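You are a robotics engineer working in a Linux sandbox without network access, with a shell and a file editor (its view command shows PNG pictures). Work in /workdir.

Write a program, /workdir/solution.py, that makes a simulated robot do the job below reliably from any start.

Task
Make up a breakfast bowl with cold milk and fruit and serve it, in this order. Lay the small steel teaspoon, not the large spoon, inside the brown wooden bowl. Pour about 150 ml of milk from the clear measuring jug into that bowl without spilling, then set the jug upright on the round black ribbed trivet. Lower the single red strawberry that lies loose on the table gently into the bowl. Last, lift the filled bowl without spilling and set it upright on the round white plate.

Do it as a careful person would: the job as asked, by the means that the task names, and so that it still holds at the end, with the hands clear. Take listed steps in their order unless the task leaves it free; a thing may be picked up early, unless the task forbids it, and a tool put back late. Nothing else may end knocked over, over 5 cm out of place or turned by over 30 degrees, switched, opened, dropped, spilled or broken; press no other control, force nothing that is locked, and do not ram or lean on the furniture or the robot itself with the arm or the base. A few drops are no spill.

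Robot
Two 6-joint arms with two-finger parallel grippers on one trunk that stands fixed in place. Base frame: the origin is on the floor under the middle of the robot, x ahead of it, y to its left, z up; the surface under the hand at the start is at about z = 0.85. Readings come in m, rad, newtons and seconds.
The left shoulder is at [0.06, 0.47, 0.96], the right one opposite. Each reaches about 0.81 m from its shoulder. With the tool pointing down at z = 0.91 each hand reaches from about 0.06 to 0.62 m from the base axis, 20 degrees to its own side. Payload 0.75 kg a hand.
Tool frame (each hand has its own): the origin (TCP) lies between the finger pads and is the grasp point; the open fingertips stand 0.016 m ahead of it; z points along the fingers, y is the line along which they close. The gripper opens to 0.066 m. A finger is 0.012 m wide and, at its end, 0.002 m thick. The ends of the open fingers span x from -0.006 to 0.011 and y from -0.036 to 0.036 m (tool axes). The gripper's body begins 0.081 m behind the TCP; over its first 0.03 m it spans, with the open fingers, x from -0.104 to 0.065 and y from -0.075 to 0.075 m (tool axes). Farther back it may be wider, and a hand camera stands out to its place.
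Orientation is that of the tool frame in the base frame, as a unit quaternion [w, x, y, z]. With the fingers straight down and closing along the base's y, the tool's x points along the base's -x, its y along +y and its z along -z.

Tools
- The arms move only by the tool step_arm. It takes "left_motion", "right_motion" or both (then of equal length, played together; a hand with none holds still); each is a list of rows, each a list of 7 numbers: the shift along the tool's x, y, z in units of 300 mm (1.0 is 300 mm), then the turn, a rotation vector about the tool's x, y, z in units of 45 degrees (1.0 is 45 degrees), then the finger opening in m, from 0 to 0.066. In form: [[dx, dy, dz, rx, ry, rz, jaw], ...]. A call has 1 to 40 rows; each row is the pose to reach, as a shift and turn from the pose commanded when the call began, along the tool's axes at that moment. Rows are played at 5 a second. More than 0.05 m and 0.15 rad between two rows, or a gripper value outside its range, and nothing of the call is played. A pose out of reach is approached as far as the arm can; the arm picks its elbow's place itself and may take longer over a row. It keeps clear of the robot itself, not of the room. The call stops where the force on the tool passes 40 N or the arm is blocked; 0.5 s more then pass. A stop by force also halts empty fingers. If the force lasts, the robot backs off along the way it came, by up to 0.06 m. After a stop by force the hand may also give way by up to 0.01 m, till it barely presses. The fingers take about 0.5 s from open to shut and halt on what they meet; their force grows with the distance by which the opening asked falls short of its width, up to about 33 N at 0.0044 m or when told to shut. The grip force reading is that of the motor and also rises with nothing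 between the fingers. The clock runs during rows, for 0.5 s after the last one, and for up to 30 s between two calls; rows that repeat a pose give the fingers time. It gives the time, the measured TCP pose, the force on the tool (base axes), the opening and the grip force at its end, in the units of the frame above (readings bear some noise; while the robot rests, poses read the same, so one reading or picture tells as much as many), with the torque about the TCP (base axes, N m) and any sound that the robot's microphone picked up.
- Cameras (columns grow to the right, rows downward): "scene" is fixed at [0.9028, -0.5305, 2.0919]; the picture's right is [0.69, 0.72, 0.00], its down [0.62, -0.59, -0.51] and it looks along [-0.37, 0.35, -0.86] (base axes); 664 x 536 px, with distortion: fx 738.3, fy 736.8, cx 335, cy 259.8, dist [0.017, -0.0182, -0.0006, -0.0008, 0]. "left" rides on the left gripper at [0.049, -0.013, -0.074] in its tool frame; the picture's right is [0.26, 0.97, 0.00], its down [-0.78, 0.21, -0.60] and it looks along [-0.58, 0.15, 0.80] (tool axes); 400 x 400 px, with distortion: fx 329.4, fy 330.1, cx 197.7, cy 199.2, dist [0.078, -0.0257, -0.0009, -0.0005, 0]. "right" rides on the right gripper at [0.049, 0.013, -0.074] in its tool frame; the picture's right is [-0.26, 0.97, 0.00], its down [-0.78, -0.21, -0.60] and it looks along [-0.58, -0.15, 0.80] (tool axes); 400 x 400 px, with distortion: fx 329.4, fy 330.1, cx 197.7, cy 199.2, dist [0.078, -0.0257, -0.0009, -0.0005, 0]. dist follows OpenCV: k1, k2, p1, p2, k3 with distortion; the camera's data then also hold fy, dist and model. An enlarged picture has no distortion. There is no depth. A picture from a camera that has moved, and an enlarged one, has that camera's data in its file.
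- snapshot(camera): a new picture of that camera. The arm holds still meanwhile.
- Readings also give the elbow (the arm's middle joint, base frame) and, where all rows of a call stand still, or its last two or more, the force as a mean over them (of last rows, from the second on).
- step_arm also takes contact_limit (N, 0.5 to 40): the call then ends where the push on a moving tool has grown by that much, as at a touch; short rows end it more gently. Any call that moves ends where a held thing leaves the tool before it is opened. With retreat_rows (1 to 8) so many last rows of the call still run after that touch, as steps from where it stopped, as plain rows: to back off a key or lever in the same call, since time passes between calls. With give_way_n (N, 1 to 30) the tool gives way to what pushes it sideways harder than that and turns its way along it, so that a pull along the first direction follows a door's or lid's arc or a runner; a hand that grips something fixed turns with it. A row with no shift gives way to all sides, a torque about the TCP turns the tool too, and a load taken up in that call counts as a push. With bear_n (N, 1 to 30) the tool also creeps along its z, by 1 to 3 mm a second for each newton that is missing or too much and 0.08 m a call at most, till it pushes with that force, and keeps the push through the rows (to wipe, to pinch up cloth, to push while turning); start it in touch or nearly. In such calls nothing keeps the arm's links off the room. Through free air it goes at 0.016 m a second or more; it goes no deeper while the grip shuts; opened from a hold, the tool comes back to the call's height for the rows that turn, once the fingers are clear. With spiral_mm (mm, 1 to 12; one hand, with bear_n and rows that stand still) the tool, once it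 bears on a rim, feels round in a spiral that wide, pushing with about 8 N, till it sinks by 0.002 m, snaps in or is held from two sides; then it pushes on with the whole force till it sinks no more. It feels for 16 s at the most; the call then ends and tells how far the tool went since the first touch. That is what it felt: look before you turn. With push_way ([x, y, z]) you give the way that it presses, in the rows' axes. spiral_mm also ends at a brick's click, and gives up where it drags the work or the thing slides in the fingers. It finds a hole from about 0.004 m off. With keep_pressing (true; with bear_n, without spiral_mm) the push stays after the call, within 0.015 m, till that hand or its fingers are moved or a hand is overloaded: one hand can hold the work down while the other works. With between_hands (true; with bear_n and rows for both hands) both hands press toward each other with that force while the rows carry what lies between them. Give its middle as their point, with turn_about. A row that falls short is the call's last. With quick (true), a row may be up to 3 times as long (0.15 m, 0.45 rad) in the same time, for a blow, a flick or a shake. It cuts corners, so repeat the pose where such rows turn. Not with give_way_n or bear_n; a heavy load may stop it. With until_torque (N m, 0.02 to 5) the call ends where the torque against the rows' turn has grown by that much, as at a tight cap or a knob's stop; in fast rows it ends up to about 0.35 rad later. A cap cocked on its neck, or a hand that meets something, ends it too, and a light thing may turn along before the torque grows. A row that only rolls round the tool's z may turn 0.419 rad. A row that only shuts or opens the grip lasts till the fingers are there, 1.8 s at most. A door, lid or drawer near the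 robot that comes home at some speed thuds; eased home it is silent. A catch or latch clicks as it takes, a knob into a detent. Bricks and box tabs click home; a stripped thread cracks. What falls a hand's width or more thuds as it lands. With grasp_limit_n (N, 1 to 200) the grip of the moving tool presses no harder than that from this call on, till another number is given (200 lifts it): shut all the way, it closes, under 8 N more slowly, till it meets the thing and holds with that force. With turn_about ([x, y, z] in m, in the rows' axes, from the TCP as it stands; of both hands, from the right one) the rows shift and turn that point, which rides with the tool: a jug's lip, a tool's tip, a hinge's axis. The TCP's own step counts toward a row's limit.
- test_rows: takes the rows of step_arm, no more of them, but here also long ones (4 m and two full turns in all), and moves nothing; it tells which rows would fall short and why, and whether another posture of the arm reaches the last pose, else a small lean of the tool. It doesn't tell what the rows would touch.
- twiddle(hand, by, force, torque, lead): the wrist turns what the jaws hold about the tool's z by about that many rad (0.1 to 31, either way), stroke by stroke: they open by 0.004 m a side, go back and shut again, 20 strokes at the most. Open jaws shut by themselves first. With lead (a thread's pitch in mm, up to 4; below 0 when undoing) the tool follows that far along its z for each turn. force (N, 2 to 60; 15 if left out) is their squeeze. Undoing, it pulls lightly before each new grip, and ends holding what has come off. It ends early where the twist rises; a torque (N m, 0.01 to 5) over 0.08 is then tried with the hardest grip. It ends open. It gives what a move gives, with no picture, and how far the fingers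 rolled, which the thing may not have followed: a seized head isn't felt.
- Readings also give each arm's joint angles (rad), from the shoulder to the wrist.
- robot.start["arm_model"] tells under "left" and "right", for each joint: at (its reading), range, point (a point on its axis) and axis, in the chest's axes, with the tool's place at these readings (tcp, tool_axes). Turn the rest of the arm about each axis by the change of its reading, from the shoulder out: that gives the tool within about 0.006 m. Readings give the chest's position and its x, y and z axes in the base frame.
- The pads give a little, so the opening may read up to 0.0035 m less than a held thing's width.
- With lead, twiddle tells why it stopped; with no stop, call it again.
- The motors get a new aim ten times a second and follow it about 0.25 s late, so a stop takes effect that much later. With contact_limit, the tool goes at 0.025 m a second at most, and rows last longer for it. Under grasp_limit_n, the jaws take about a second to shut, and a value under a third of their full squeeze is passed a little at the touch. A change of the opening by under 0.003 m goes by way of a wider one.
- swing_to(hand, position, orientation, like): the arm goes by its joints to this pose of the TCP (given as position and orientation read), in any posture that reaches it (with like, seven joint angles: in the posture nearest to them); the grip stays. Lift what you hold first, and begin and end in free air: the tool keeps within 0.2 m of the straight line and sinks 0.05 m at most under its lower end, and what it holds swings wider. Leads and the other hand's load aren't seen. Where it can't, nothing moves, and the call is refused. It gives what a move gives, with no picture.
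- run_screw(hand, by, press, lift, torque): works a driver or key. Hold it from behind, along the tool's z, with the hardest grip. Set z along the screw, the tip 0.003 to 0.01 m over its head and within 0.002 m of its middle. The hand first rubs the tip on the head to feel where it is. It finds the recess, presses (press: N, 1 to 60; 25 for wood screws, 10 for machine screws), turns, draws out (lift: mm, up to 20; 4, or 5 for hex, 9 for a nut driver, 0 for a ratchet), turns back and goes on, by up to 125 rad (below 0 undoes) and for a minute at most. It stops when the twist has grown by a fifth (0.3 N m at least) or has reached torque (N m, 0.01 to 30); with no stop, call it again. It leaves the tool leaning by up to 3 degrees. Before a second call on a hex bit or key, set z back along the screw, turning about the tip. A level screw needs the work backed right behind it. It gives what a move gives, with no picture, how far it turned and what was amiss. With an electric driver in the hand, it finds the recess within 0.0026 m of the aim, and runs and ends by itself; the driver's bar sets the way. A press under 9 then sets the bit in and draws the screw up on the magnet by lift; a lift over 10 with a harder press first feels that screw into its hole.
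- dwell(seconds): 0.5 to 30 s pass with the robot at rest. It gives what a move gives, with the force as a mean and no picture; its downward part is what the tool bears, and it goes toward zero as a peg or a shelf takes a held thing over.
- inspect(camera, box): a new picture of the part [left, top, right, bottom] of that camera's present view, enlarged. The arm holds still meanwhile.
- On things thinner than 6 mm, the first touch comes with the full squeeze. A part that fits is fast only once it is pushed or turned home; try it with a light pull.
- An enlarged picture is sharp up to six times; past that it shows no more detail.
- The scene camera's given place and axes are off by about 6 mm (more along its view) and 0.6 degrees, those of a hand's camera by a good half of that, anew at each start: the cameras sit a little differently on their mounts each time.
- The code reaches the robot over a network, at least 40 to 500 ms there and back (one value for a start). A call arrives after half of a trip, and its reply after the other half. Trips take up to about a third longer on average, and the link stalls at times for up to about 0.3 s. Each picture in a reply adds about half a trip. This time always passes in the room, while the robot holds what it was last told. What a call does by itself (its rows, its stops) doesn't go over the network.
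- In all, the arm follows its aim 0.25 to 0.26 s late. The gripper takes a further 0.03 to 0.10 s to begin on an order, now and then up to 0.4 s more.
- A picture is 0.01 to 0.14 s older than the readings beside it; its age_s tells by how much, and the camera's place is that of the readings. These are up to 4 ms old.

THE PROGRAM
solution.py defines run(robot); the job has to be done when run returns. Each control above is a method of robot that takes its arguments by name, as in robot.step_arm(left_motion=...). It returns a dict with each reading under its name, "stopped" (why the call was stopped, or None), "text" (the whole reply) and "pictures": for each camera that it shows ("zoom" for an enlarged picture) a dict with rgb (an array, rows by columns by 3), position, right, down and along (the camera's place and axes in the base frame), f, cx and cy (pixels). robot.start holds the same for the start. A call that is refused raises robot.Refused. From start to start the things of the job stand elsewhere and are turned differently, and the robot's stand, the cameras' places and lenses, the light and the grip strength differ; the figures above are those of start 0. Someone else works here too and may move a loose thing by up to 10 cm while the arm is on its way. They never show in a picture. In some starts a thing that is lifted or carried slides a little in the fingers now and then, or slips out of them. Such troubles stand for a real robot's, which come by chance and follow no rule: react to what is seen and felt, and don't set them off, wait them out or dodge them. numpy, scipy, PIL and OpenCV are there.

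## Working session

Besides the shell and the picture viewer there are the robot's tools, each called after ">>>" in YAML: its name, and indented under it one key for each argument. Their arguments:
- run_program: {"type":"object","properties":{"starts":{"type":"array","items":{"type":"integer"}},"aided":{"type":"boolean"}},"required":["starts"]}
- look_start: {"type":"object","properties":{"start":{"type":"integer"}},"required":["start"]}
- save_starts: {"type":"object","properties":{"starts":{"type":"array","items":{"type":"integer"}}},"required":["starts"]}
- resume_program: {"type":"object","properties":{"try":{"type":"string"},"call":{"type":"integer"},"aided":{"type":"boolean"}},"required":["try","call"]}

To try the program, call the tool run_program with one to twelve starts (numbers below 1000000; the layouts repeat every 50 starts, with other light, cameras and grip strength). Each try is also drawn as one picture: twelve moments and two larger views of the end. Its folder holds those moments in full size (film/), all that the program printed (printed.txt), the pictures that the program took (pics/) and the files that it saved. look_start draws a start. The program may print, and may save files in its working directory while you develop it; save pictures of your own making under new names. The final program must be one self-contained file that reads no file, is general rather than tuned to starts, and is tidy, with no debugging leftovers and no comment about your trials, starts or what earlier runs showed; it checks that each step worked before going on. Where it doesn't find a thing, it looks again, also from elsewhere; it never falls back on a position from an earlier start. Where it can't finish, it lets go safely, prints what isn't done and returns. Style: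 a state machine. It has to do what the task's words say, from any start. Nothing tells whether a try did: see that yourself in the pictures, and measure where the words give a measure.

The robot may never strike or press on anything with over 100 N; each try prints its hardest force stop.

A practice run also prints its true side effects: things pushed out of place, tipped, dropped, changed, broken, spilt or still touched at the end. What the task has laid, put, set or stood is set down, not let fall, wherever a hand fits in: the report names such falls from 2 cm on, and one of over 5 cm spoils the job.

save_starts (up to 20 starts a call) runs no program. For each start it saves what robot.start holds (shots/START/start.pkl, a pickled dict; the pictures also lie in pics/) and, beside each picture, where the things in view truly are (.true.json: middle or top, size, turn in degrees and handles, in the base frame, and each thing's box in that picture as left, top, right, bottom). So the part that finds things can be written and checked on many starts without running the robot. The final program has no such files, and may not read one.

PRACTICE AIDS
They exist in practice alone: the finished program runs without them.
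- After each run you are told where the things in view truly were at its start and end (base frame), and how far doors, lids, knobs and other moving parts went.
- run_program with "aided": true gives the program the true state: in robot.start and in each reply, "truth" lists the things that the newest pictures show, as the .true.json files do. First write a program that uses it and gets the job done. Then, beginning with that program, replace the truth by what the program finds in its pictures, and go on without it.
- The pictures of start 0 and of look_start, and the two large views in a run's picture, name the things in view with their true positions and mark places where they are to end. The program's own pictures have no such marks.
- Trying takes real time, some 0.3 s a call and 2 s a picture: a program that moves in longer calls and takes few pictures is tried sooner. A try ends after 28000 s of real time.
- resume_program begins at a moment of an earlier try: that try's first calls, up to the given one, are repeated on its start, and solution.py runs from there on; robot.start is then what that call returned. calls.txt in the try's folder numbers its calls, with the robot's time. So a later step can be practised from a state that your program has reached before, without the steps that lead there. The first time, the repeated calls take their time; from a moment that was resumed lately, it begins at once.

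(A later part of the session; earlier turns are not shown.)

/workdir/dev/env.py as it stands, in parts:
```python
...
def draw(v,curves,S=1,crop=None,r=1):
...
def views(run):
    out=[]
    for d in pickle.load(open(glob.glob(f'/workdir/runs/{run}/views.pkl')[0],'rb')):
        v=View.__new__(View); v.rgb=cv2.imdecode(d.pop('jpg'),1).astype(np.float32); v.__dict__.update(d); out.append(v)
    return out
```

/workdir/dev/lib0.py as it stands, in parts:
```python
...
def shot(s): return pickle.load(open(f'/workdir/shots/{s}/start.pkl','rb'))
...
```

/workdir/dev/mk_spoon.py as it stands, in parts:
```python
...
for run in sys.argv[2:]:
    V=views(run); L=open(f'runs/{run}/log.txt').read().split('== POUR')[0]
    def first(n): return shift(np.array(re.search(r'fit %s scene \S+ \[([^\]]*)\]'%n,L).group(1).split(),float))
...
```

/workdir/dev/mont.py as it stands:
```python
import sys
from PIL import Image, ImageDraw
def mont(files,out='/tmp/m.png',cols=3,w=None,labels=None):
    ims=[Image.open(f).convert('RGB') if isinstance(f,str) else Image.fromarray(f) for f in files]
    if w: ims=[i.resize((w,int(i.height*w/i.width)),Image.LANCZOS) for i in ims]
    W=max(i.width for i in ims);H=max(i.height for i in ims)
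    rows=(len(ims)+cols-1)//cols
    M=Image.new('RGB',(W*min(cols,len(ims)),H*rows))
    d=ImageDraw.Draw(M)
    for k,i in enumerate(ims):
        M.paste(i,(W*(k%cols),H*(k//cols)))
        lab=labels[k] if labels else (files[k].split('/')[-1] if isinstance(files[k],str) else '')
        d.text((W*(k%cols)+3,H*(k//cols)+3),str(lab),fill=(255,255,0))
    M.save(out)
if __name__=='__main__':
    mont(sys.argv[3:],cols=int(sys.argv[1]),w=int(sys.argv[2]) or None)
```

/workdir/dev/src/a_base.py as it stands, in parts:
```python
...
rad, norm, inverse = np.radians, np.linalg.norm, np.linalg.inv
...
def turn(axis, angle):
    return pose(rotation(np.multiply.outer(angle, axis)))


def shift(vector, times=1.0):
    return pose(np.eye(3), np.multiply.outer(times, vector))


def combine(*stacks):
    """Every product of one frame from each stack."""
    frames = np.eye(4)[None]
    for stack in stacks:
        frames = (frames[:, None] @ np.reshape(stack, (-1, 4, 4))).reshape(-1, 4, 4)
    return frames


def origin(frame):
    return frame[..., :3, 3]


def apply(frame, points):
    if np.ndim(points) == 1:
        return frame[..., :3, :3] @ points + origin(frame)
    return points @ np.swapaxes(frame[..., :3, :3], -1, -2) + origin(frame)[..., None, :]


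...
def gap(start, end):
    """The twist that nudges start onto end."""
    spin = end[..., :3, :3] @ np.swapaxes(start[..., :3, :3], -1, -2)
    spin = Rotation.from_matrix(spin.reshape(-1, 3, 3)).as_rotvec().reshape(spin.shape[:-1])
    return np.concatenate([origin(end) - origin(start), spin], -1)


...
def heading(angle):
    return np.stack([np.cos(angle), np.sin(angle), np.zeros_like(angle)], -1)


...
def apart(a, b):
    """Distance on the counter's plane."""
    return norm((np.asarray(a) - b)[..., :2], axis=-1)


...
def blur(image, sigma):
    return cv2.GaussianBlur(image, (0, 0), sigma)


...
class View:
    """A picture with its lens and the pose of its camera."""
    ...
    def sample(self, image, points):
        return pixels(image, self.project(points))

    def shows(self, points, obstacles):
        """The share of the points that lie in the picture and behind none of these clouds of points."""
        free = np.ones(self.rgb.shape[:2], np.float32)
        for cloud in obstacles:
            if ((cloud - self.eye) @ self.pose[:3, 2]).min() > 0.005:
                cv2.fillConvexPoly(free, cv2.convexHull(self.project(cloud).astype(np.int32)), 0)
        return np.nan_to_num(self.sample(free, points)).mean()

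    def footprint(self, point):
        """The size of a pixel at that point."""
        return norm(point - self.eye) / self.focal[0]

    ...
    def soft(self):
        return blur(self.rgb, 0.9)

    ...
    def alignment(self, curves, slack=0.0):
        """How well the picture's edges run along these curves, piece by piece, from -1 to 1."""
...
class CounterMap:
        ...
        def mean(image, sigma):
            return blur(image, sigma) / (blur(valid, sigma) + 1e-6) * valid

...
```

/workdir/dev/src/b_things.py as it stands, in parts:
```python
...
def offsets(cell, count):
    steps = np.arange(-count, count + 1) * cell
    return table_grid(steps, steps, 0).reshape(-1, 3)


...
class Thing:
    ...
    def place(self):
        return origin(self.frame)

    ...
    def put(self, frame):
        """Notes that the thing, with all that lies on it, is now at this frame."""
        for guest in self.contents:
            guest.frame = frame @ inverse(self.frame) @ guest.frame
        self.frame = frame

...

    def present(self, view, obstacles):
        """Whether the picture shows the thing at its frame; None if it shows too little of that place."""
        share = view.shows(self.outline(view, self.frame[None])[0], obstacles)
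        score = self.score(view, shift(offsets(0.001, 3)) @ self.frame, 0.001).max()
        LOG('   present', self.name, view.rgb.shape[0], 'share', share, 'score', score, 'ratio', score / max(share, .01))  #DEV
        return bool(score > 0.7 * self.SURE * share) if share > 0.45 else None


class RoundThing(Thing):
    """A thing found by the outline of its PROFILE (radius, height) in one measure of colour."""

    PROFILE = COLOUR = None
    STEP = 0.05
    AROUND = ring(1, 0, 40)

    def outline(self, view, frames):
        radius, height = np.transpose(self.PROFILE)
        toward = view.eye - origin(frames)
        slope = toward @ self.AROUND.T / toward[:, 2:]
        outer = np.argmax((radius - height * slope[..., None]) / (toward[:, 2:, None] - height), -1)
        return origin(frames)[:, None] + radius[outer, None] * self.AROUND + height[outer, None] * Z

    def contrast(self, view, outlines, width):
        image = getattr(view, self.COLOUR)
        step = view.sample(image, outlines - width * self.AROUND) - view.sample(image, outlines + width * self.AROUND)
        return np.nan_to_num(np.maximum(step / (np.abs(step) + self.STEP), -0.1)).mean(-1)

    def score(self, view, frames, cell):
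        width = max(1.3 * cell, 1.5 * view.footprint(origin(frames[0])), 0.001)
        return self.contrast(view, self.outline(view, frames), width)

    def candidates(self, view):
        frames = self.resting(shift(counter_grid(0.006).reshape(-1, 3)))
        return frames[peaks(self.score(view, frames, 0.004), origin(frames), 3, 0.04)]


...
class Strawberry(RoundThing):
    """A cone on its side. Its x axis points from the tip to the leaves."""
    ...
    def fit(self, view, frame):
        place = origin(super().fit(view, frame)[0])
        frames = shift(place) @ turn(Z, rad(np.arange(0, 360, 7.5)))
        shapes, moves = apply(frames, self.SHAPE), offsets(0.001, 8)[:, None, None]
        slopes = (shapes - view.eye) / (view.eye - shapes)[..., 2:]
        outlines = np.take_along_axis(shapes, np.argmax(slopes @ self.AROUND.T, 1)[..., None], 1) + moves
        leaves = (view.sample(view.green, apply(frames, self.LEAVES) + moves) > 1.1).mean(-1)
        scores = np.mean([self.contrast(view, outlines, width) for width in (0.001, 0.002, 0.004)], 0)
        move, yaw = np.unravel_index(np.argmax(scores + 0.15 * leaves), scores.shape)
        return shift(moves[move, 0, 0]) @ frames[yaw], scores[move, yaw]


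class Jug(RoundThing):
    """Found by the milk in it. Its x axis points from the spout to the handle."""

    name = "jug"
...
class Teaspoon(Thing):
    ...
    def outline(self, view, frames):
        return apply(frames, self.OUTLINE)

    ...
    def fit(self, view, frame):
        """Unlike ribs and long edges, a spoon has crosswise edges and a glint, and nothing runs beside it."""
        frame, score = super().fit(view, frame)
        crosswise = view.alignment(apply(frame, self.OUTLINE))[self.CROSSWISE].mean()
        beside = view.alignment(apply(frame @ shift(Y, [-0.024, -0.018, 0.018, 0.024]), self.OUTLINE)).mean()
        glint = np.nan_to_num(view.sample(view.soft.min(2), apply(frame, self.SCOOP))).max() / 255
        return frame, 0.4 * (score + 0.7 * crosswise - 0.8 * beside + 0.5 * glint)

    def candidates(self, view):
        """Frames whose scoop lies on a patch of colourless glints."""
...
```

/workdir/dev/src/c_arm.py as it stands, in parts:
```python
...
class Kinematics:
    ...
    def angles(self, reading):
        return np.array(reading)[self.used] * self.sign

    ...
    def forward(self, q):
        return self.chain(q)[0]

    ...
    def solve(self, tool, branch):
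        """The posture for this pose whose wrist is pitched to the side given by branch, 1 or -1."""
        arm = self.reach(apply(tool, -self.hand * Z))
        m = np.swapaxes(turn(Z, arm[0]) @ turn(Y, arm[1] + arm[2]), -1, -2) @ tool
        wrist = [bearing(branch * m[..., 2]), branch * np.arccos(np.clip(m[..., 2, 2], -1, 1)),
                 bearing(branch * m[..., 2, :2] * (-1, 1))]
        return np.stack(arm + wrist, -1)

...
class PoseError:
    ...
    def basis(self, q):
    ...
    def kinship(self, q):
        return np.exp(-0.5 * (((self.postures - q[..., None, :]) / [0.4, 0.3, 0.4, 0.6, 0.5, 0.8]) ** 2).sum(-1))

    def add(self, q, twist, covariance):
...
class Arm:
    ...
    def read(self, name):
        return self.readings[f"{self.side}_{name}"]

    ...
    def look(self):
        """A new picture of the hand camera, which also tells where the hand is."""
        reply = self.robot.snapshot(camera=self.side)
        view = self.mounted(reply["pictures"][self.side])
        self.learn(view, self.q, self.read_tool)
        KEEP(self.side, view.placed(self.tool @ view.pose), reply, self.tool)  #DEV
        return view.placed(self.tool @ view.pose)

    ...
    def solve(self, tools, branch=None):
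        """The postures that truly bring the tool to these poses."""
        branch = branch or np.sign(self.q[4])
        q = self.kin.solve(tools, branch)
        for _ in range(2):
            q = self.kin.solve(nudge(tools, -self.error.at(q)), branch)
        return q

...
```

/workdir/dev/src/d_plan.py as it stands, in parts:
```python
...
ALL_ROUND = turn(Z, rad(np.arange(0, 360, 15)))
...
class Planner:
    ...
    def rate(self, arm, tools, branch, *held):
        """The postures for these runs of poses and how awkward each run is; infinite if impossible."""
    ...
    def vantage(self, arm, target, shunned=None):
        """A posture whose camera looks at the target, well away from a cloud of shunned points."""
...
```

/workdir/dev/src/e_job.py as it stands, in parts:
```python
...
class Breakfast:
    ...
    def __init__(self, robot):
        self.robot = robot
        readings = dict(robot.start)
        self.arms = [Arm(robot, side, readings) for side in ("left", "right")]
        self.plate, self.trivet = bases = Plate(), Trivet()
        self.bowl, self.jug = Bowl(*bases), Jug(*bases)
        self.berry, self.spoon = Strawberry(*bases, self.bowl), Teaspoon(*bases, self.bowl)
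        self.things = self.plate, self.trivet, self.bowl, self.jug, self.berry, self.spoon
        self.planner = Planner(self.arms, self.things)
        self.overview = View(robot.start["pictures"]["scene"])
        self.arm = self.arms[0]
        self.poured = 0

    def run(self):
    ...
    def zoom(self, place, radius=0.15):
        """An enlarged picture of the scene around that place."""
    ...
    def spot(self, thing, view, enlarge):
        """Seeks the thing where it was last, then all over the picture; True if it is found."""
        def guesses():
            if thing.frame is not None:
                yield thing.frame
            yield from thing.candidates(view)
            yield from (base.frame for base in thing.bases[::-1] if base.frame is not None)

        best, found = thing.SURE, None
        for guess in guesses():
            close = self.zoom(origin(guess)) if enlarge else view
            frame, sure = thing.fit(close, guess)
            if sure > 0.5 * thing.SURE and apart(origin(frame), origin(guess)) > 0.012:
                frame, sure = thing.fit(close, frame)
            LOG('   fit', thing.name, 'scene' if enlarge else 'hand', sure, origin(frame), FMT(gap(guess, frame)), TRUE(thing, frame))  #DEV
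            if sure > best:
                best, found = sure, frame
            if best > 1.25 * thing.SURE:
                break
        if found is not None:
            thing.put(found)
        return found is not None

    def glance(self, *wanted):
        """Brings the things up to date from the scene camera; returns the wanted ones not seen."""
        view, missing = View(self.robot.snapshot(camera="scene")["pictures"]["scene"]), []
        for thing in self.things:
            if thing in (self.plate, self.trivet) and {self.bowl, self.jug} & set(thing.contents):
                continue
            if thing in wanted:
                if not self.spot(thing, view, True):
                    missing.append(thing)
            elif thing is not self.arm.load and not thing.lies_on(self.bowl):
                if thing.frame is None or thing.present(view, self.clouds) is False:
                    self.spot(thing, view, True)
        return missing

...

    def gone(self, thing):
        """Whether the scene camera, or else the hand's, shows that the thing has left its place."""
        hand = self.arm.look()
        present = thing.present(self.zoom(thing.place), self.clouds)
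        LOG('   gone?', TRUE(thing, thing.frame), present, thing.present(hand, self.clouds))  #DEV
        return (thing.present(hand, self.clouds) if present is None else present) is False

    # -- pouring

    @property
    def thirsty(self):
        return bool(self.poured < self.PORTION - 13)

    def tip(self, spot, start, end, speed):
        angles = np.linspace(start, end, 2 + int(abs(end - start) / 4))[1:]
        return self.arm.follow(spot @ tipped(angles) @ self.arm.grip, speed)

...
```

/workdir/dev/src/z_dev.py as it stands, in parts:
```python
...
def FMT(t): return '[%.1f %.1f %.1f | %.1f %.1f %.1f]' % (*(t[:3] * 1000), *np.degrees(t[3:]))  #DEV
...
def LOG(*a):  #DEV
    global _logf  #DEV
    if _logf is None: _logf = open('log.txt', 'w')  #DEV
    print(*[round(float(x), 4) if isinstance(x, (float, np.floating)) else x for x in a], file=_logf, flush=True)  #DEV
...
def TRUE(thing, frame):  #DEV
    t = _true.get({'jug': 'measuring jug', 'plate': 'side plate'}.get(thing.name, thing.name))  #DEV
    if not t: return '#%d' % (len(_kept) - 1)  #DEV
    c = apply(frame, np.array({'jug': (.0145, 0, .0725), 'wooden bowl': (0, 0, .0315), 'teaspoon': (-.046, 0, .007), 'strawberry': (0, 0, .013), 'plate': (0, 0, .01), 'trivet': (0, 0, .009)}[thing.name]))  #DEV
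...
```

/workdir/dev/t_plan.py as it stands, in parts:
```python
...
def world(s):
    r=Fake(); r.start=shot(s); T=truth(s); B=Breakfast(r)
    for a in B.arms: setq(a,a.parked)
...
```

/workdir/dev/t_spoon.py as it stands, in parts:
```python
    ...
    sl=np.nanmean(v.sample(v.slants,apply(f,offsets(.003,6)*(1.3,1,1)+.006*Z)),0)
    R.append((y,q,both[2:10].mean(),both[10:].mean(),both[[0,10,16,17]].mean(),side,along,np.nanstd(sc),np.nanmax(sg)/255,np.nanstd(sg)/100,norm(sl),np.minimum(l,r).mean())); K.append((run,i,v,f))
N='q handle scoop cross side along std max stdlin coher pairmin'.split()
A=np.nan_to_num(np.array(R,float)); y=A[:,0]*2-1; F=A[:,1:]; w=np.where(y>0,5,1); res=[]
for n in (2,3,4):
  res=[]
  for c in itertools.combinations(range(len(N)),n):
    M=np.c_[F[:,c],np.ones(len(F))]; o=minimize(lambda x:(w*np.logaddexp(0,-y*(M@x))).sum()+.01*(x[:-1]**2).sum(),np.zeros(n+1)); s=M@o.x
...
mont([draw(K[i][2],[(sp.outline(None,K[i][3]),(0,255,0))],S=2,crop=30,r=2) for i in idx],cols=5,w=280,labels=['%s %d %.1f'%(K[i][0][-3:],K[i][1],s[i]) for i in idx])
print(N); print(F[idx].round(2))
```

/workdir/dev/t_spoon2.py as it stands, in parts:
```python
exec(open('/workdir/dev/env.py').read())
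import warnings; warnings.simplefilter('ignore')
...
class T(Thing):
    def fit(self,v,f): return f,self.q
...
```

View /tmp/m.png

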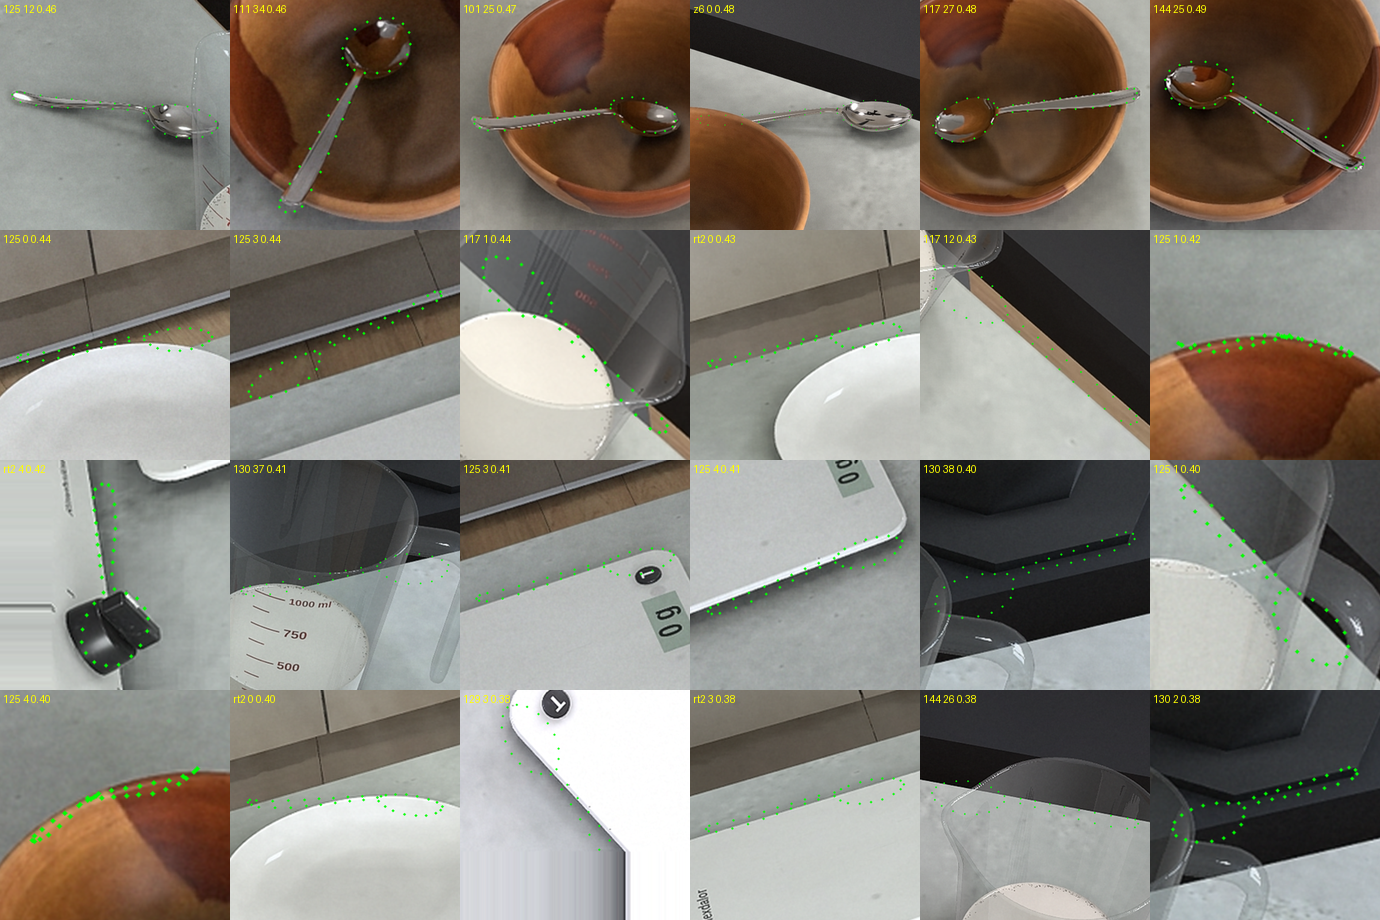

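```bash
cd /workdir; python3 - <<'E'
s=open('dev/t_spoon.py').read()
s=s.replace("    R.append((y,q,","""    H=sp.SIDE[1:-1]*(1,0,1); W=sp.SIDE[1:-1]*(0,1,0)+.006*Y
    d=np.nan_to_num(v.sample(v.bright,apply(f,H+W))-v.sample(v.bright,apply(f,H-W))); dc=np.nan_to_num(v.sample(v.soft,apply(f,H+W))-v.sample(v.soft,apply(f,H-W)))
    e=np.nan_to_num(v.sample(np.abs(v.bright-blur(v.bright,.003/v.footprint(origin(f)))),apply(f,sp.SCOOP)))
    X_=(min(abs(np.median(d)),.3)/.3,np.minimum(np.abs(d),.3).mean()/.3,np.minimum(np.abs(dc).max(1),40).mean()/40,np.minimum(e,.08).mean()/.08)
    R.append((y,*X_,q,""").replace("N='q handle","N='medstep absstep colstep speck q handle")
s=s.replace("for n in (2,3,4):","for n in (2,3,4):").replace("print(N); print(F[idx].round(2))","")
open('dev/t_spoon.py','w').write(s)
E
python3 dev/t_spoon.py
```

```text
(65.3, ['q', 'side'], array([ 29.4, -21.5, -15. ]), -1.5, 2.6)
(72.2, ['speck', 'max'], array([ 17.1,   9.5, -18.1]), -2.0, 2.9)
(72.7, ['speck', 'side'], array([ 21.1, -17.4, -12.7]), -1.1, 3.9)
(74.0, ['cross', 'stdlin'], array([ 19.1,  16.5, -11. ]), -0.6, 3.8)
(34.2, ['speck', 'q', 'side'], array([ 12.5,  21.4, -18.9, -18.7]), -1.0, 2.0)
(36.1, ['speck', 'side', 'pairmin'], array([ 13.9, -20.9,  16.8, -14. ]), -0.9, 2.2)
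(36.7, ['speck', 'side', 'max'], array([ 22.5, -18.8,  10.7, -21.7]), 0.1, 1.5)
(38.5, ['q', 'along', 'max'], array([ 29.8, -22.5,   8.9, -18.9]), 0.4, 1.6)
(20.1, ['speck', 'q', 'side', 'max'], array([ 14.6,  17.2, -16.8,   8.2, -23.8]), 0.3, 0.6)
(21.7, ['speck', 'side', 'max', 'pairmin'], array([ 16.1, -18.5,   8. ,  13. , -20. ]), 0.3, 1.1)
(21.8, ['cross', 'side', 'max', 'pairmin'], array([ 17.2, -19.8,  11.3,  16.7, -19. ]), 1.4, -0.4)
(22.5, ['q', 'cross', 'side', 'max'], array([ 20.6,  14.1, -17.1,  10.1, -22.3]), 1.1, 0.1)
```

```bash
cd /workdir; sed -i 's/for n in (2,3,4):/for n in (5,6):/; s/for c in itertools.combinations(range(len(N)),n):/for c in itertools.combinations([N.index(k) for k in "medstep absstep speck q cross side max pairmin along".split()],n):/' dev/t_spoon.py; python3 dev/t_spoon.py
```

```text
(14.6, ['speck', 'cross', 'side', 'max', 'pairmin'], array([ 10. ,  12. , -15.3,   9.1,  12.6, -20.7]), 1.3, 0.2)
(15.7, ['speck', 'q', 'cross', 'side', 'max'], array([ 10.7,  14.4,  10.2, -14.6,   8.6, -23.5]), 1.0, 0.1)
(17.5, ['speck', 'q', 'side', 'max', 'along'], array([ 13.9,  18. , -11.9,   8.8, -10. , -22.8]), 0.7, 0.4)
(17.6, ['speck', 'side', 'max', 'pairmin', 'along'], array([ 15. , -12.4,   8.8,  15.3, -12.5, -18.8]), 0.9, 0.6)
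(13.1, ['speck', 'cross', 'side', 'max', 'pairmin', 'along'], array([  9.9,  10.9, -11.2,   9.3,  14. ,  -8.7, -19.6]), 1.6, -0.0)
(13.6, ['absstep', 'speck', 'cross', 'side', 'max', 'pairmin'], array([ -3.7,   9.8,  11.7, -14.5,  10.2,  12.2, -18.6]), 1.7, -0.2)
(13.7, ['speck', 'q', 'cross', 'side', 'max', 'pairmin'], array([  9.6,   7.2,  11.2, -15.4,   9. ,   8.8, -22.7]), 1.2, 0.0)
(13.9, ['medstep', 'speck', 'cross', 'side', 'max', 'pairmin'], array([ -2.2,   9.5,  12. , -14.5,  10.5,  12.3, -19.9]), 1.5, -0.1)
```

```bash
cd /workdir; python3 - <<'E'
p='dev/src/b_things.py'; s=open(p).read()
a=s.index('        """Unlike ribs'); b=s.index('    def candidates(self, view):\n        """Frames whose')
s=s[:a]+'''        """Unlike ribs and long edges, a spoon has crosswise edges, no edges beside it and a shiny scoop."""
        frame, score = super().fit(view, frame)
        crosswise = view.alignment(apply(frame, self.OUTLINE))[self.CROSSWISE].mean()
        beside = view.alignment(apply(frame @ shift(Y, [-0.024, -0.018, 0.018, 0.024]), self.OUTLINE)).mean()
        detail = np.abs(view.bright - blur(view.bright, 0.003 / view.footprint(origin(frame))))
        glint, speckle = np.nan_to_num(view.sample(np.dstack([view.soft.min(2), detail]), apply(frame, self.SCOOP))).T
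        shine = 0.6 * glint.max() / 255 + 0.75 * np.minimum(speckle / 0.08, 1).mean()
        return frame, (score + 0.7 * crosswise - beside + shine) / 4

'''+s[b:]
open(p,'w').write(s)
E
python3 dev/t_spoon2.py
cat > dev/t_berry.py <<'E'
exec(open('/workdir/dev/env.py').read())
import re
ims=[];labs=[]; out=[]
for run in sorted(glob.glob('runs/012_*')):
    L=open(run+'/log.txt').read()
    if '== TAKE_BERRY' not in L: continue
    V=views(run[5:]); L=L[L.index('== CHECK_BERRY'):]
    m=re.search(r'fit strawberry scene \S+ \[([^\]]*)\].*#(\d+)',L); b=Strawberry(); b.frame,q=b.fit(V[int(m[2])],shift(np.array(m[1].split(),float)))
    for m in list(re.finditer(r'gone\? #(\d+)',L))[:3]:
        for v in V[int(m[1])-1:int(m[1])+1]:
            out.append((run[-3:],b.frame,{k:(x.astype(np.uint8) if k=='rgb' else x) for k,x in v.__dict__.items() if k in('rgb','pose','focal','centre','dist')},V[int(m[1])-1].tool))
        v=V[int(m[1])-1]; ims.append(draw(v,[(b.outline(v,b.frame[None]),(0,255,0)),(apply(b.frame,b.SHAPE),(0,0,255))],S=1,crop=30)); labs.append(run[-3:])
pickle.dump(out,open('dev/berry.pkl','wb'))
mont(ims,cols=9,w=160,labels=labs)
E
python3 dev/t_berry.py
```

```text
true table [0.43 0.47 0.48 0.48 0.48 0.48 0.49 0.49 0.49 0.49 0.5  0.5  0.51 0.51 0.52 0.52 0.53 0.54 0.54 0.54 0.55 0.55 0.55 0.56 0.56 0.58]
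true bowl [0.44 0.44 0.47 0.48 0.49 0.51 0.52 0.52 0.53 0.54 0.54 0.58]
false [0.41 0.41 0.4  0.4  0.39 0.38 0.38 0.38 0.38 0.37 0.37 0.37 0.36 0.36 0.36 0.36 0.35 0.35 0.35 0.35] 412
```

View /tmp/m.png

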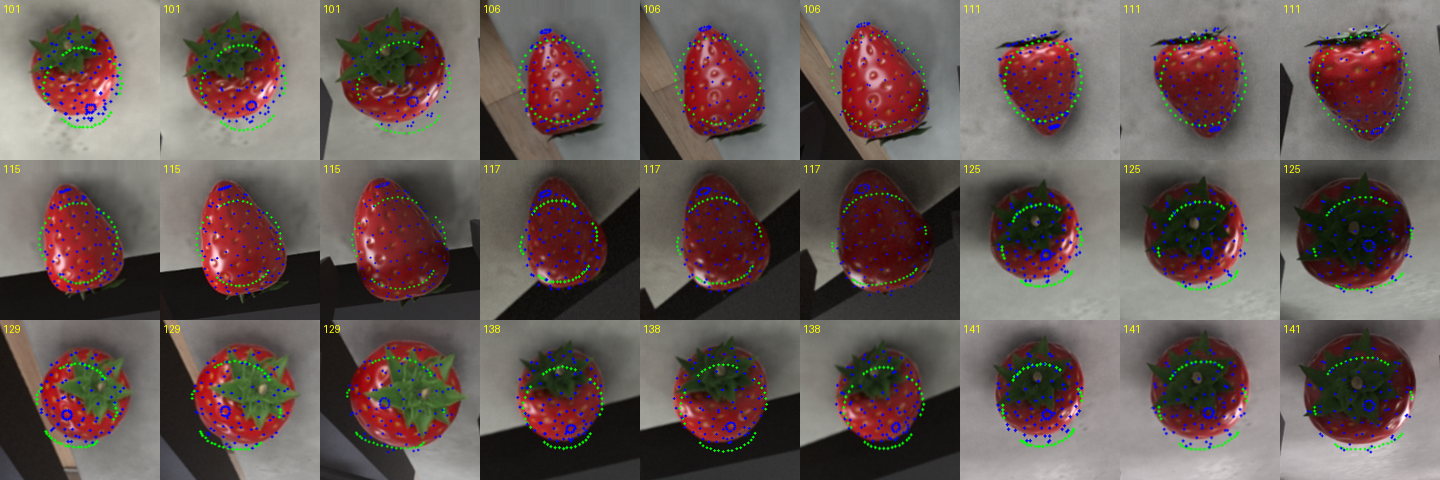

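```bash
cd /workdir; cat > /tmp/t.py <<'E'
exec(open('/workdir/dev/env.py').read())
b=Strawberry(); H=[];S=[]
for run,F,d,tool in pickle.load(open('dev/berry.pkl','rb')):
    v=View.__new__(View); v.__dict__.update(d); v.rgb=v.rgb.astype(np.float32)
    def m(F):
        p=apply(F,b.SHAPE); return ((v.sample(v.red,p)>.25)|(v.sample(v.green,p)>1.0)).mean(),(v.sample(v.saturation,p)>.3).mean()
    r=[m(F)]+[np.median([m(shift(heading(a),d)@F) for a in np.arange(8)*.785],0) for d in (.006,.012,.02)]+[np.max([m(shift(heading(a),.03)@F) for a in np.arange(8)*.785],0)]
    (H if len(v.rgb)==400 else S).append(np.array(r).T.ravel())
for A in (H,S): print(np.percentile(A,[0,10,50,90,100],axis=0).round(2))
E
python3 /tmp/t.py
```

```text
[[0.32 0.33 0.24 0.17 0.18 0.73 0.54 0.39 0.24 0.26]
 [0.45 0.44 0.33 0.19 0.2  0.75 0.59 0.41 0.26 0.29]
 [0.58 0.53 0.4  0.26 0.31 0.87 0.73 0.53 0.33 0.44]
 [0.82 0.6  0.48 0.33 0.49 0.98 0.79 0.66 0.5  0.6 ]
 [0.86 0.65 0.54 0.44 0.57 0.99 0.8  0.69 0.56 0.67]]
[[0.   0.   0.   0.   0.01 0.01 0.   0.   0.   0.01]
 [0.21 0.14 0.1  0.01 0.11 0.31 0.17 0.12 0.05 0.13]
 [0.58 0.49 0.37 0.23 0.24 0.82 0.61 0.43 0.29 0.29]
 [0.85 0.62 0.45 0.3  0.44 0.99 0.71 0.55 0.39 0.63]
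 [0.89 0.64 0.48 0.34 0.46 1.   0.74 0.57 0.42 0.87]]
```

```bash
cd /workdir; python3 - <<'E'
p='dev/src/b_things.py'; s=open(p).read()
old=s[s.index('    def present(self, view, obstacles):'):s.index('class RoundThing')]
new='''    def evidence(self, view):
        """Points on the thing at its frame, and how well the picture bears them out: about 1 if it does."""
        scores = self.score(view, shift(offsets(0.001, 3)) @ self.frame, 0.001)
        return self.outline(view, self.frame[None])[0], scores.max() / self.SURE

    def present(self, view, obstacles):
        """Whether the picture shows the thing at its frame; None if it shows too little of that place."""
        points, seen = self.evidence(view)
        share = view.shows(points, obstacles)
        LOG('   present', self.name, view.rgb.shape[0], 'share', share, 'ratio', seen / max(share, .01))  #DEV
        return bool(seen > 0.7 * share) if share > 0.45 else None


'''
s=s.replace(old,new)
s=s.replace('''        return shift(moves[move, 0, 0]) @ frames[yaw], scores[move, yaw]
''','''        return shift(moves[move, 0, 0]) @ frames[yaw], scores[move, yaw]

    def evidence(self, view):
        points = apply(self.frame, self.SHAPE)
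        return points, (view.sample(view.saturation, points) > 0.3).mean() / 0.87
''')
open(p,'w').write(s)
p='dev/src/e_job.py'; s=open(p).read()
old=s[s.index("        best, found = thing.SURE, None\n"):s.index("    def glance(")]
new='''        best, found = thing.SURE, None
        for guess in guesses():
            close = self.zoom(origin(guess)) if enlarge else view
            frame, sure = thing.fit(close, guess)
            if sure > 0.5 * thing.SURE and apart(origin(frame), origin(guess)) > 0.012:
                frame, sure = thing.fit(close, frame)
            LOG('   fit', thing.name, 'scene' if enlarge else 'hand', sure, origin(frame), FMT(gap(guess, frame)), TRUE(thing, frame))  #DEV
            expected = thing.frame is not None and apart(origin(frame), thing.place) < 0.025
            if sure > best * (0.92 if expected else 1):
                best, found = sure, frame
                if expected or sure > 1.2 * thing.SURE:
                    break
        if found is not None:
            thing.put(found)
        return found is not None

'''
s=s.replace(old,new)
old=s[s.index("    def gone("):s.index("    # -- pouring")]
new='''    def gone(self, thing):
        """Whether the scene camera, or else the hand's, shows that the thing has left its place.

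        Missing it twice from the same spot only means that it is hard to see from there.
        """
        hand, spot = self.arm.look(), origin(self.arm.tool)
        present = thing.present(self.zoom(thing.place), self.clouds)
        LOG('   gone?', TRUE(thing, thing.frame), present, thing.present(hand, self.clouds))  #DEV
        if present is None:
            present = thing.present(hand, self.clouds)
        if present is not False or any(norm(spot - other) < 0.006 for other in self.missed_from):
            return False
        self.missed_from.append(spot)
        return True

'''
s=s.replace(old,new).replace("        self.poured = 0\n","        self.missed_from = []\n        self.poured = 0\n")
open(p,'w').write(s)
E
grep -h " look [0-9]" runs/012_*/log.txt | python3 -c "
import sys,re,numpy as np
np.set_printoptions(suppress=True,linewidth=200,precision=1)
R=np.array([[float(x) for x in re.findall(r'-?[\d.]+',l)] for l in sys.stdin])
n=R[:,0]; first=(R[:,1]==R[:,7]); d=np.linalg.norm(R[:,7:10],axis=1); a=np.linalg.norm(R[:,10:13],axis=1); sd=np.linalg.norm(R[:,13:16],axis=1)
for lo,hi in ((0,20),(20,30),(30,40),(40,50),(50,70),(70,100),(100,150),(150,999)):
    k=(n>=lo)&(n<hi)&~first; print(lo,hi,k.sum(),'innov mm',np.percentile(d[k],[50,90,97,100]),'deg',np.percentile(a[k],[50,90,100]),'sd',np.percentile(sd[k],[10,50,90]))
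"; grep -c "no match" runs/012_*/log.txt | tr '\n' ' '
```

```text
0 20 2 innov mm [ 7.7 10.7 11.3 11.5] deg [3.4 5.3 5.8] sd [ 35.7  73.4 111. ]
20 30 12 innov mm [ 1.4 11.  13.7 14.9] deg [1.7 6.3 9.1] sd [ 3.8  5.6 35.7]
30 40 9 innov mm [ 3.5 38.8 55.2 62.2] deg [1.4 8.2 9. ] sd [ 4.8 11.1 31.2]
40 50 5 innov mm [ 4.7 26.  26.3 26.5] deg [3.1 7.3 9.5] sd [ 3.7  5.8 14.7]
50 70 26 innov mm [ 1.4  4.8 11.6 15.7] deg [0.9 1.7 4.6] sd [3.3 4.8 6.5]
70 100 28 innov mm [1.6 4.5 5.7 6.7] deg [0.8 1.5 2.3] sd [2.1 3.7 4.2]
100 150 134 innov mm [0.7 3.6 5.5 8.8] deg [0.1 0.8 2.3] sd [2.1 3.9 4.9]
150 999 134 innov mm [ 0.6  3.3  5.8 12.5] deg [0.1 0.7 1.5] sd [1.8 2.7 4.3]
runs/012_start101/log.txt:2 runs/012_start106/log.txt:6 runs/012_start111/log.txt:3 runs/012_start115/log.txt:4 runs/012_start117/log.txt:0 runs/012_start125/log.txt:2 runs/012_start127/log.txt:1 runs/012_start129/log.txt:1 runs/012_start130/log.txt:0 runs/012_start138/log.txt:3 runs/012_start141/log.txt:2 runs/012_start144/log.txt:1 
```

```bash
cd /workdir; for f in runs/012_*/log.txt; do python3 - $f <<'E'
import sys,re,numpy as np
st=''
for l in open(sys.argv[1]):
    if l.startswith('=='): st=l.split()[1]
    if re.search(r' look \d',l):
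        r=np.array([float(x) for x in re.findall(r'-?[\d.]+',l)])
        if r[1]!=r[7] and (np.linalg.norm(r[7:10])>7 or np.linalg.norm(r[10:13])>2.2): print(sys.argv[1][14:17],st,l.strip())
E
done
```

```text
101 TAKE_SPOON left look 120 err [-8.0 -18.8 0.7 | -5.1 1.5 2.3] new [-1.3 3.3 -2.0 | -1.2 2.0 -0.0] sd [2.4 1.4 1.1 | 1.1 2.1 0.3]
106 TAKE_SPOON left look 78 err [8.1 12.6 -1.7 | 2.0 0.0 6.6] new [-0.7 -2.9 2.8 | 2.2 -0.0 -0.5] sd [1.5 1.3 1.5 | 0.5 0.7 0.1]
106 POUR right look 145 err [13.0 17.4 -10.4 | -3.4 0.0 -2.4] new [-1.9 5.8 5.3 | 0.2 0.6 0.4] sd [2.9 2.8 2.9 | 0.0 0.1 0.0]
106 STAND_JUG left look 44 err [-12.9 4.9 8.9 | -1.5 5.7 6.2] new [-18.7 -13.1 10.8 | 1.5 0.6 2.6] sd [10.2 3.4 11.5 | 0.6 2.5 0.6]
111 TAKE_SPOON right look 118 err [31.1 29.1 -2.0 | 1.8 -0.7 2.8] new [-0.1 1.1 8.7 | 0.7 0.3 0.6] sd [1.7 1.7 1.7 | 0.1 0.1 0.0]
111 LAY_SPOON right look 167 err [23.7 26.8 -0.3 | -0.1 -1.6 2.2] new [-8.0 -6.8 3.7 | -0.4 -0.1 -0.7] sd [1.6 1.8 1.7 | 0.1 0.2 0.2]
111 TAKE_JUG left look 15 err [40.0 18.7 1.3 | 1.3 -0.8 -0.9] new [11.5 0.2 0.5 | -0.5 -0.4 -0.7] sd [73.7 66.0 68.6 | 11.1 11.2 11.3]
111 TAKE_JUG left look 37 err [37.4 12.0 7.0 | 0.7 -0.7 -0.4] new [4.6 -4.1 4.8 | -0.5 0.2 1.0] sd [18.8 17.5 17.2 | 3.1 3.2 3.0]
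111 TAKE_JUG left look 28 err [40.1 13.0 5.4 | 0.9 -0.7 0.1] new [7.0 -2.4 2.6 | -0.4 0.3 1.4] sd [23.8 22.6 20.4 | 4.1 4.5 3.9]
111 SERVE right look 62 err [29.6 40.4 -0.2 | -2.7 -0.2 0.6] new [-1.1 8.5 5.5 | -3.9 0.2 -2.5] sd [1.1 4.5 4.1 | 2.5 0.4 0.2]
115 TAKE_JUG left look 69 err [21.1 34.0 -11.8 | 1.7 3.1 2.3] new [7.5 13.3 -3.6 | 1.3 -0.2 1.3] sd [10.5 7.5 6.4 | 1.4 0.9 0.7]
115 TAKE_BERRY right look 14 err [3.9 10.1 -1.6 | -6.6 -0.7 5.6] new [-1.0 3.5 -1.3 | -4.8 -0.2 3.3] sd [12.8 9.4 21.0 | 24.9 23.6 10.9]
125 TAKE_BOWL right look 35 err [-13.8 -22.6 23.6 | 5.4 6.7 3.6] new [-19.1 6.0 26.2 | 4.9 4.7 4.1] sd [4.3 7.2 4.9 | 1.9 3.0 2.2]
125 SERVE right look 32 err [46.1 -24.6 -48.3 | 0.1 -3.2 -8.5] new [45.0 6.4 -42.4 | -0.9 -5.1 -7.4] sd [8.1 6.3 7.5 | 3.0 1.4 1.0]
129 TAKE_SPOON right look 44 err [5.7 -7.4 -0.2 | 3.1 11.3 -3.2] new [2.5 -0.8 -3.9 | 1.1 9.4 -0.3] sd [1.5 1.1 2.3 | 1.7 2.2 1.0]
130 TAKE_SPOON right look 22 err [13.8 -10.4 -8.7 | 1.7 -1.6 4.2] new [-0.6 -11.4 -9.5 | 1.8 -4.5 4.6] sd [1.4 1.8 7.6 | 10.4 5.2 1.4]
130 TAKE_SPOON right look 30 err [15.1 2.4 2.9 | -4.3 5.6 -0.4] new [0.5 3.8 1.7 | -4.4 2.7 -0.1] sd [1.7 1.6 4.2 | 3.8 4.5 0.6]
130 LAY_SPOON right look 228 err [10.0 1.1 -2.3 | 1.4 1.3 0.5] new [-7.0 0.0 -1.5 | 0.5 -0.7 0.3] sd [1.6 1.3 1.3 | 0.3 0.4 0.2]
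130 TAKE_SPOON left look 197 err [10.6 6.5 -0.6 | -0.3 2.7 2.8] new [1.5 -10.6 6.5 | -0.5 0.8 -0.1] sd [1.4 1.4 1.6 | 0.2 0.2 0.2]
138 TAKE_SPOON right look 20 err [0.8 -27.3 -3.1 | -1.5 7.8 -7.6] new [11.4 -0.2 -0.3 | -0.4 6.3 -6.6] sd [2.2 2.7 8.3 | 4.1 5.7 0.8]
138 TAKE_JUG left look 109 err [3.7 -19.6 -6.7 | 4.4 -0.4 -1.2] new [4.7 -5.5 -0.7 | 1.2 -0.8 1.1] sd [2.3 2.3 2.3 | 0.1 0.1 0.1]
138 TAKE_BERRY right look 22 err [-15.1 -22.6 -0.4 | 0.5 4.8 -1.6] new [0.2 -0.3 -0.6 | 0.8 3.0 -0.6] sd [3.5 2.1 2.2 | 3.7 7.6 2.8]
138 TAKE_BERRY right look 25 err [-14.5 -22.7 -0.4 | 0.1 4.9 -1.1] new [1.0 -0.4 -0.5 | 0.4 3.2 -0.1] sd [2.8 1.7 1.9 | 3.0 5.7 2.3]
138 TAKE_BERRY right look 27 err [-14.2 -22.6 0.6 | -0.2 4.7 -0.2] new [1.3 -0.4 0.7 | 0.1 3.1 0.8] sd [3.0 1.8 1.7 | 2.8 5.9 2.2]
141 LOWER_BERRY right look 41 err [-18.9 12.7 23.7 | -1.6 3.1 -0.7] new [-7.8 2.1 25.2 | -1.8 3.6 -1.0] sd [4.3 10.2 7.0 | 2.2 1.7 1.7]
144 LAY_SPOON right look 202 err [8.1 3.0 -11.1 | -3.5 -2.2 0.1] new [-7.0 2.8 0.2 | 0.5 -0.8 0.2] sd [1.5 1.5 1.2 | 0.4 0.3 0.2]
```

```bash
cd /workdir; for f in runs/012_*/log.txt; do echo ${f:14:3}; sed -n '/== CHECK_JUG/,/== POUR/p' $f | grep -E "plan| look|lifted|at grasp|width" | head -8| sed -e 's/err \[[^]]*\]//' | cut -c1-120; done | head -100
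```

```text
101
   plan 1.586 left lean 52.0 cam up -0.788 [-1.262  0.307  1.644  0.976  1.356 -1.809]
   left look 140  new [1.2 0.4 -1.2 | 0.4 -0.0 -0.1] sd [1.9 1.9 1.9 | 0.1 0.1 0.1]
   left look 148  new [0.4 -0.1 0.0 | -0.0 -0.1 -0.0] sd [2.0 2.0 2.0 | 0.1 0.1 0.1]
   left look 147  new [-0.2 0.5 -0.1 | -0.0 0.1 -0.0] sd [1.7 1.8 1.8 | 0.1 0.1 0.1]
   left look 138  new [-0.2 -0.2 -0.5 | 0.1 0.0 0.0] sd [1.5 1.5 1.5 | 0.1 0.1 0.1]
   at grasp [-0.0 -1.1 0.1 | -0.2 -0.3 -0.1]
   width 0.0096 32.1
   lifted #35 true-est [5 9 -4] yaw 1 tilt 4/0.2 0.0096
106
   plan 2.4488 left lean 64.0 cam up -0.8988 [-1.138 -0.687  2.804 -1.225 -0.257  1.192]
   left look: no match
   left look: no match
   left look: no match
   left look 79  new [4.5 -0.9 1.5 | -0.9 0.2 -0.6] sd [2.5 2.2 2.1 | 0.3 0.2 0.1]
   at grasp [3.0 -1.6 2.8 | -0.9 0.4 -0.6]
   width 0.0089 33.0
   lifted #35 true-est [-7 -17 -3] yaw 1 tilt 4/0.6 0.0089
111
   plan 1.0841 left lean 76.0 cam up -0.9703 [-1.504  0.072  2.39   1.064  1.625 -2.561]
   left look: no match
   left look 15  new [11.5 0.2 0.5 | -0.5 -0.4 -0.7] sd [73.7 66.0 68.6 | 11.1 11.2 11.3]
   left look 37  new [4.6 -4.1 4.8 | -0.5 0.2 1.0] sd [18.8 17.5 17.2 | 3.1 3.2 3.0]
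   left look 28  new [7.0 -2.4 2.6 | -0.4 0.3 1.4] sd [23.8 22.6 20.4 | 4.1 4.5 3.9]
   at grasp [1.6 0.3 -0.0 | -0.2 -0.2 0.3]
   width 0.0096 23.7
   lifted #44 true-est [-22 -15 -6] yaw -0 tilt 5/0.8 0.01
115
   plan 1.5745 left lean 76.0 cam up -0.9703 [-1.368  0.045  2.463 -1.471 -1.269  0.634]
   left look: no match
   left look: no match
   left look 69  new [7.5 13.3 -3.6 | 1.3 -0.2 1.3] sd [10.5 7.5 6.4 | 1.4 0.9 0.7]
   left look 38  new [0.9 2.2 -0.8 | -0.4 -0.2 -0.2] sd [22.7 18.0 14.4 | 3.2 1.9 1.7]
   at grasp [-0.3 -0.1 -1.3 | 0.2 0.3 -0.2]
   width 0.0089 21.7
   lifted #40 true-est [5 -19 -8] yaw -4 tilt 7/0.1 0.0092
117
   plan 1.2434 left lean 52.0 cam up -0.788 [-1.501  0.216  1.78   0.953  1.322 -1.925]
   left look 119  new [-1.0 0.7 0.1 | 0.2 0.1 -0.1] sd [2.1 2.0 2.0 | 0.1 0.1 0.1]
   left look 110  new [1.0 0.7 -0.7 | 0.0 -0.1 0.1] sd [2.0 1.9 2.0 | 0.1 0.1 0.1]
   left look 118  new [-0.2 -0.3 -0.2 | 0.0 -0.0 0.0] sd [1.9 1.9 1.9 | 0.2 0.1 0.1]
   left look 128  new [1.1 1.5 -1.0 | 0.0 -0.1 -0.2] sd [1.6 1.6 1.6 | 0.2 0.1 0.1]
   at grasp [0.3 0.0 -1.5 | 0.2 -0.1 -0.1]
   width 0.0097 24.2
   lifted #37 true-est [7 -6 -5] yaw 3 tilt 5/0.4 0.0099
125
   plan 0.9039 left lean 64.0 cam up -0.8988 [-1.555 -0.163  2.443  1.045  1.423 -2.343]
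   left look 171  new [0.4 1.9 1.1 | 0.7 0.1 0.5] sd [2.1 2.4 2.5 | 0.3 0.2 0.2]
   left look 128  new [-0.2 -0.1 0.7 | -0.0 0.1 -0.0] sd [2.0 2.4 2.3 | 0.3 0.2 0.2]
   left look 143  new [1.1 0.4 0.2 | 0.1 -0.0 0.1] sd [1.8 2.0 2.0 | 0.3 0.2 0.2]
   left look 145  new [0.2 0.4 0.2 | -0.0 -0.0 -0.0] sd [1.6 1.7 1.7 | 0.3 0.2 0.2]
   at grasp [0.6 0.7 0.6 | -0.2 0.1 0.1]
   width 0.0087 32.5
   lifted #36 true-est [-3 20 -7] yaw -0 tilt 5/0.6 0.0087
127
129
   plan 1.917 left lean 52.0 cam up -0.788 [-1.062  0.03   2.014  1.021  0.858 -1.678]
   left look 103  new [-1.0 -1.5 4.0 | -0.1 -0.3 0.1] sd [2.6 2.4 2.5 | 0.2 0.2 0.1]
   left look 115  new [0.1 -0.7 0.2 | 0.0 -0.1 0.0] sd [2.4 2.4 2.4 | 0.1 0.1 0.1]
   left look 136  new [1.0 -0.2 -0.2 | -0.1 0.0 -0.0] sd [2.1 2.0 2.0 | 0.1 0.1 0.1]
   left look 165  new [0.4 -0.1 0.4 | -0.0 0.0 -0.0] sd [1.8 1.8 1.8 | 0.2 0.1 0.1]
   at grasp [0.5 -0.2 1.4 | -0.3 -0.1 0.0]
   width 0.0097 33.1
   lifted #35 true-est [-0 4 -5] yaw 3 tilt 4/0.4 0.0096
130
138
   plan 0.7025 left lean 52.0 cam up -0.788 [-0.844 -0.888  2.707  0.829  0.671 -1.17 ]
   left look 109  new [4.7 -5.5 -0.7 | 1.2 -0.8 1.1] sd [2.3 2.3 2.3 | 0.1 0.1 0.1]
   left look: no match
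   left look: no match
   left look 71  new [1.4 -0.9 0.5 | 0.4 -0.6 0.3] sd [1.7 1.5 1.6 | 0.1 0.1 0.1]
   at grasp [2.3 -0.1 0.1 | 0.5 -0.7 0.4]
   width 0.0099 32.9
   lifted #35 true-est [14 27 -2] yaw -2 tilt 3/0.4 0.0096
141
   plan 0.8699 left lean 64.0 cam up -0.8988 [-1.198 -0.423  2.669  1.509  0.931 -2.059]
   left look 103  new [-5.6 -0.2 1.2 | 0.1 -0.2 -0.0] sd [2.3 2.4 2.4 | 0.2 0.2 0.2]
   left look 138  new [1.2 0.1 -1.2 | 0.2 -0.1 0.0] sd [2.2 2.3 2.3 | 0.2 0.2 0.2]
   left look 100  new [-1.3 -0.2 0.1 | -0.1 -0.1 -0.0] sd [2.1 2.2 2.2 | 0.2 0.3 0.2]
   left look 109  new [-1.8 -0.1 1.0 | -0.1 0.0 -0.1] sd [1.8 1.8 1.8 | 0.1 0.2 0.2]
   at grasp [-1.1 0.5 -0.2 | -0.2 -0.2 -0.2]
   width 0.009 32.4
   lifted #35 true-est [17 -6 -7] yaw 1 tilt 6/0.4 0.009
144
```

```bash
cd /workdir; cat > /tmp/t.py <<'E'
__name__='x'
exec(open('/workdir/dev/t_plan.py').read())
def sd(E,qs,q):
    E.seen=[]
    for p in qs: E.add(p,np.zeros(6),np.diag(np.repeat([.0022,.003],3)**2))
    Bs=np.concatenate([s[1] for s in E.seen]); K=Bs@Bs.T+np.kron(E.kinship(E.postures),np.diag(E.LOCAL**2))
    for i,s in enumerate(E.seen): K[6*i:6*i+6,6*i:6*i+6]+=s[3]
    b=E.basis(q); k=b@Bs.T+np.kron(E.kinship(q)[None],np.diag(E.LOCAL**2)); C=b@b.T+np.diag(E.LOCAL**2)-k@np.linalg.solve(K,k.T); E.seen=[]
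    R=E.kinematics.forward(q)[:3,:3]; return (np.sqrt(np.diag(R.T@C[:3,:3]@R))*1000).round(1)
for s,q in ((6,[-1.138,-0.687,2.804,-1.225,-0.257,1.192]),(11,[-1.504,0.072,2.39,1.064,1.625,-2.561]),(15,[-1.368,0.045,2.463,-1.471,-1.269,0.634]),(38,[-0.844,-0.888,2.707,0.829,0.671,-1.17])):
    q=np.array(q); r=shot(s); B=world(s); a=B.arms[0]; q0=a.kin.angles(r['left_joint angles']); P=B.planner; target=B.jug.place
    v1=P.vantage(a,target)
    above = turn(Y, rad(201)) @ shift([(0.08, 0, -0.24), (0.1, 0, -0.3)])
    tools = combine(shift(target), ALL_ROUND[::2], turn(Y, rad([15, 30, 42])), ALL_ROUND[::2], above)
    paths,cost=P.rate(a,tools[:,None],np.sign(q[4])); cost+=np.abs(paths[:,0]-q).sum(1); v2=paths[np.argmin(cost),0]
    print(s,sd(a.error,[q0],q),sd(a.error,[q0,v1],q),sd(a.error,[q0,v2],q),sd(a.error,[q0,v1,v2],q),v1,v2)
E
python3 /tmp/t.py
```

```text
6 [7.1 5.9 4.5] [5.5 4.8 3.7] [3.6 3.8 3.1] [3.2 3.4 2.8] [-0.692 -0.128  1.596 -0.018  1.777 -0.171] [-1.382 -0.59   2.22  -2.762 -1.263  1.233]
11 [4. 6. 6.] [3.6 4.5 5.1] [3.3 4.5 3.9] [3.1 3.7 3.6] [-0.662 -0.074  1.538 -0.015  1.781 -0.141] [-1.483 -0.105  1.648  0.448  1.6   -2.45 ]
15 [3.5 7.7 4.6] [3.3 6.6 3.9] [3.2 3.6 3.2] [3.1 3.4 3.1] [-0.449 -0.095  1.561  0.008  1.78   0.076] [-1.306 -0.384  2.145 -2.515 -1.241  0.217]
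38 [7.  4.6 5.6] [4.8 3.6 4.7] [4.  3.3 3.4] [3.6 3.  3.2] [-0.676 -0.21   1.68  -0.016  1.774 -0.155] [-0.976 -0.888  2.337  0.161  1.363 -0.459]
```

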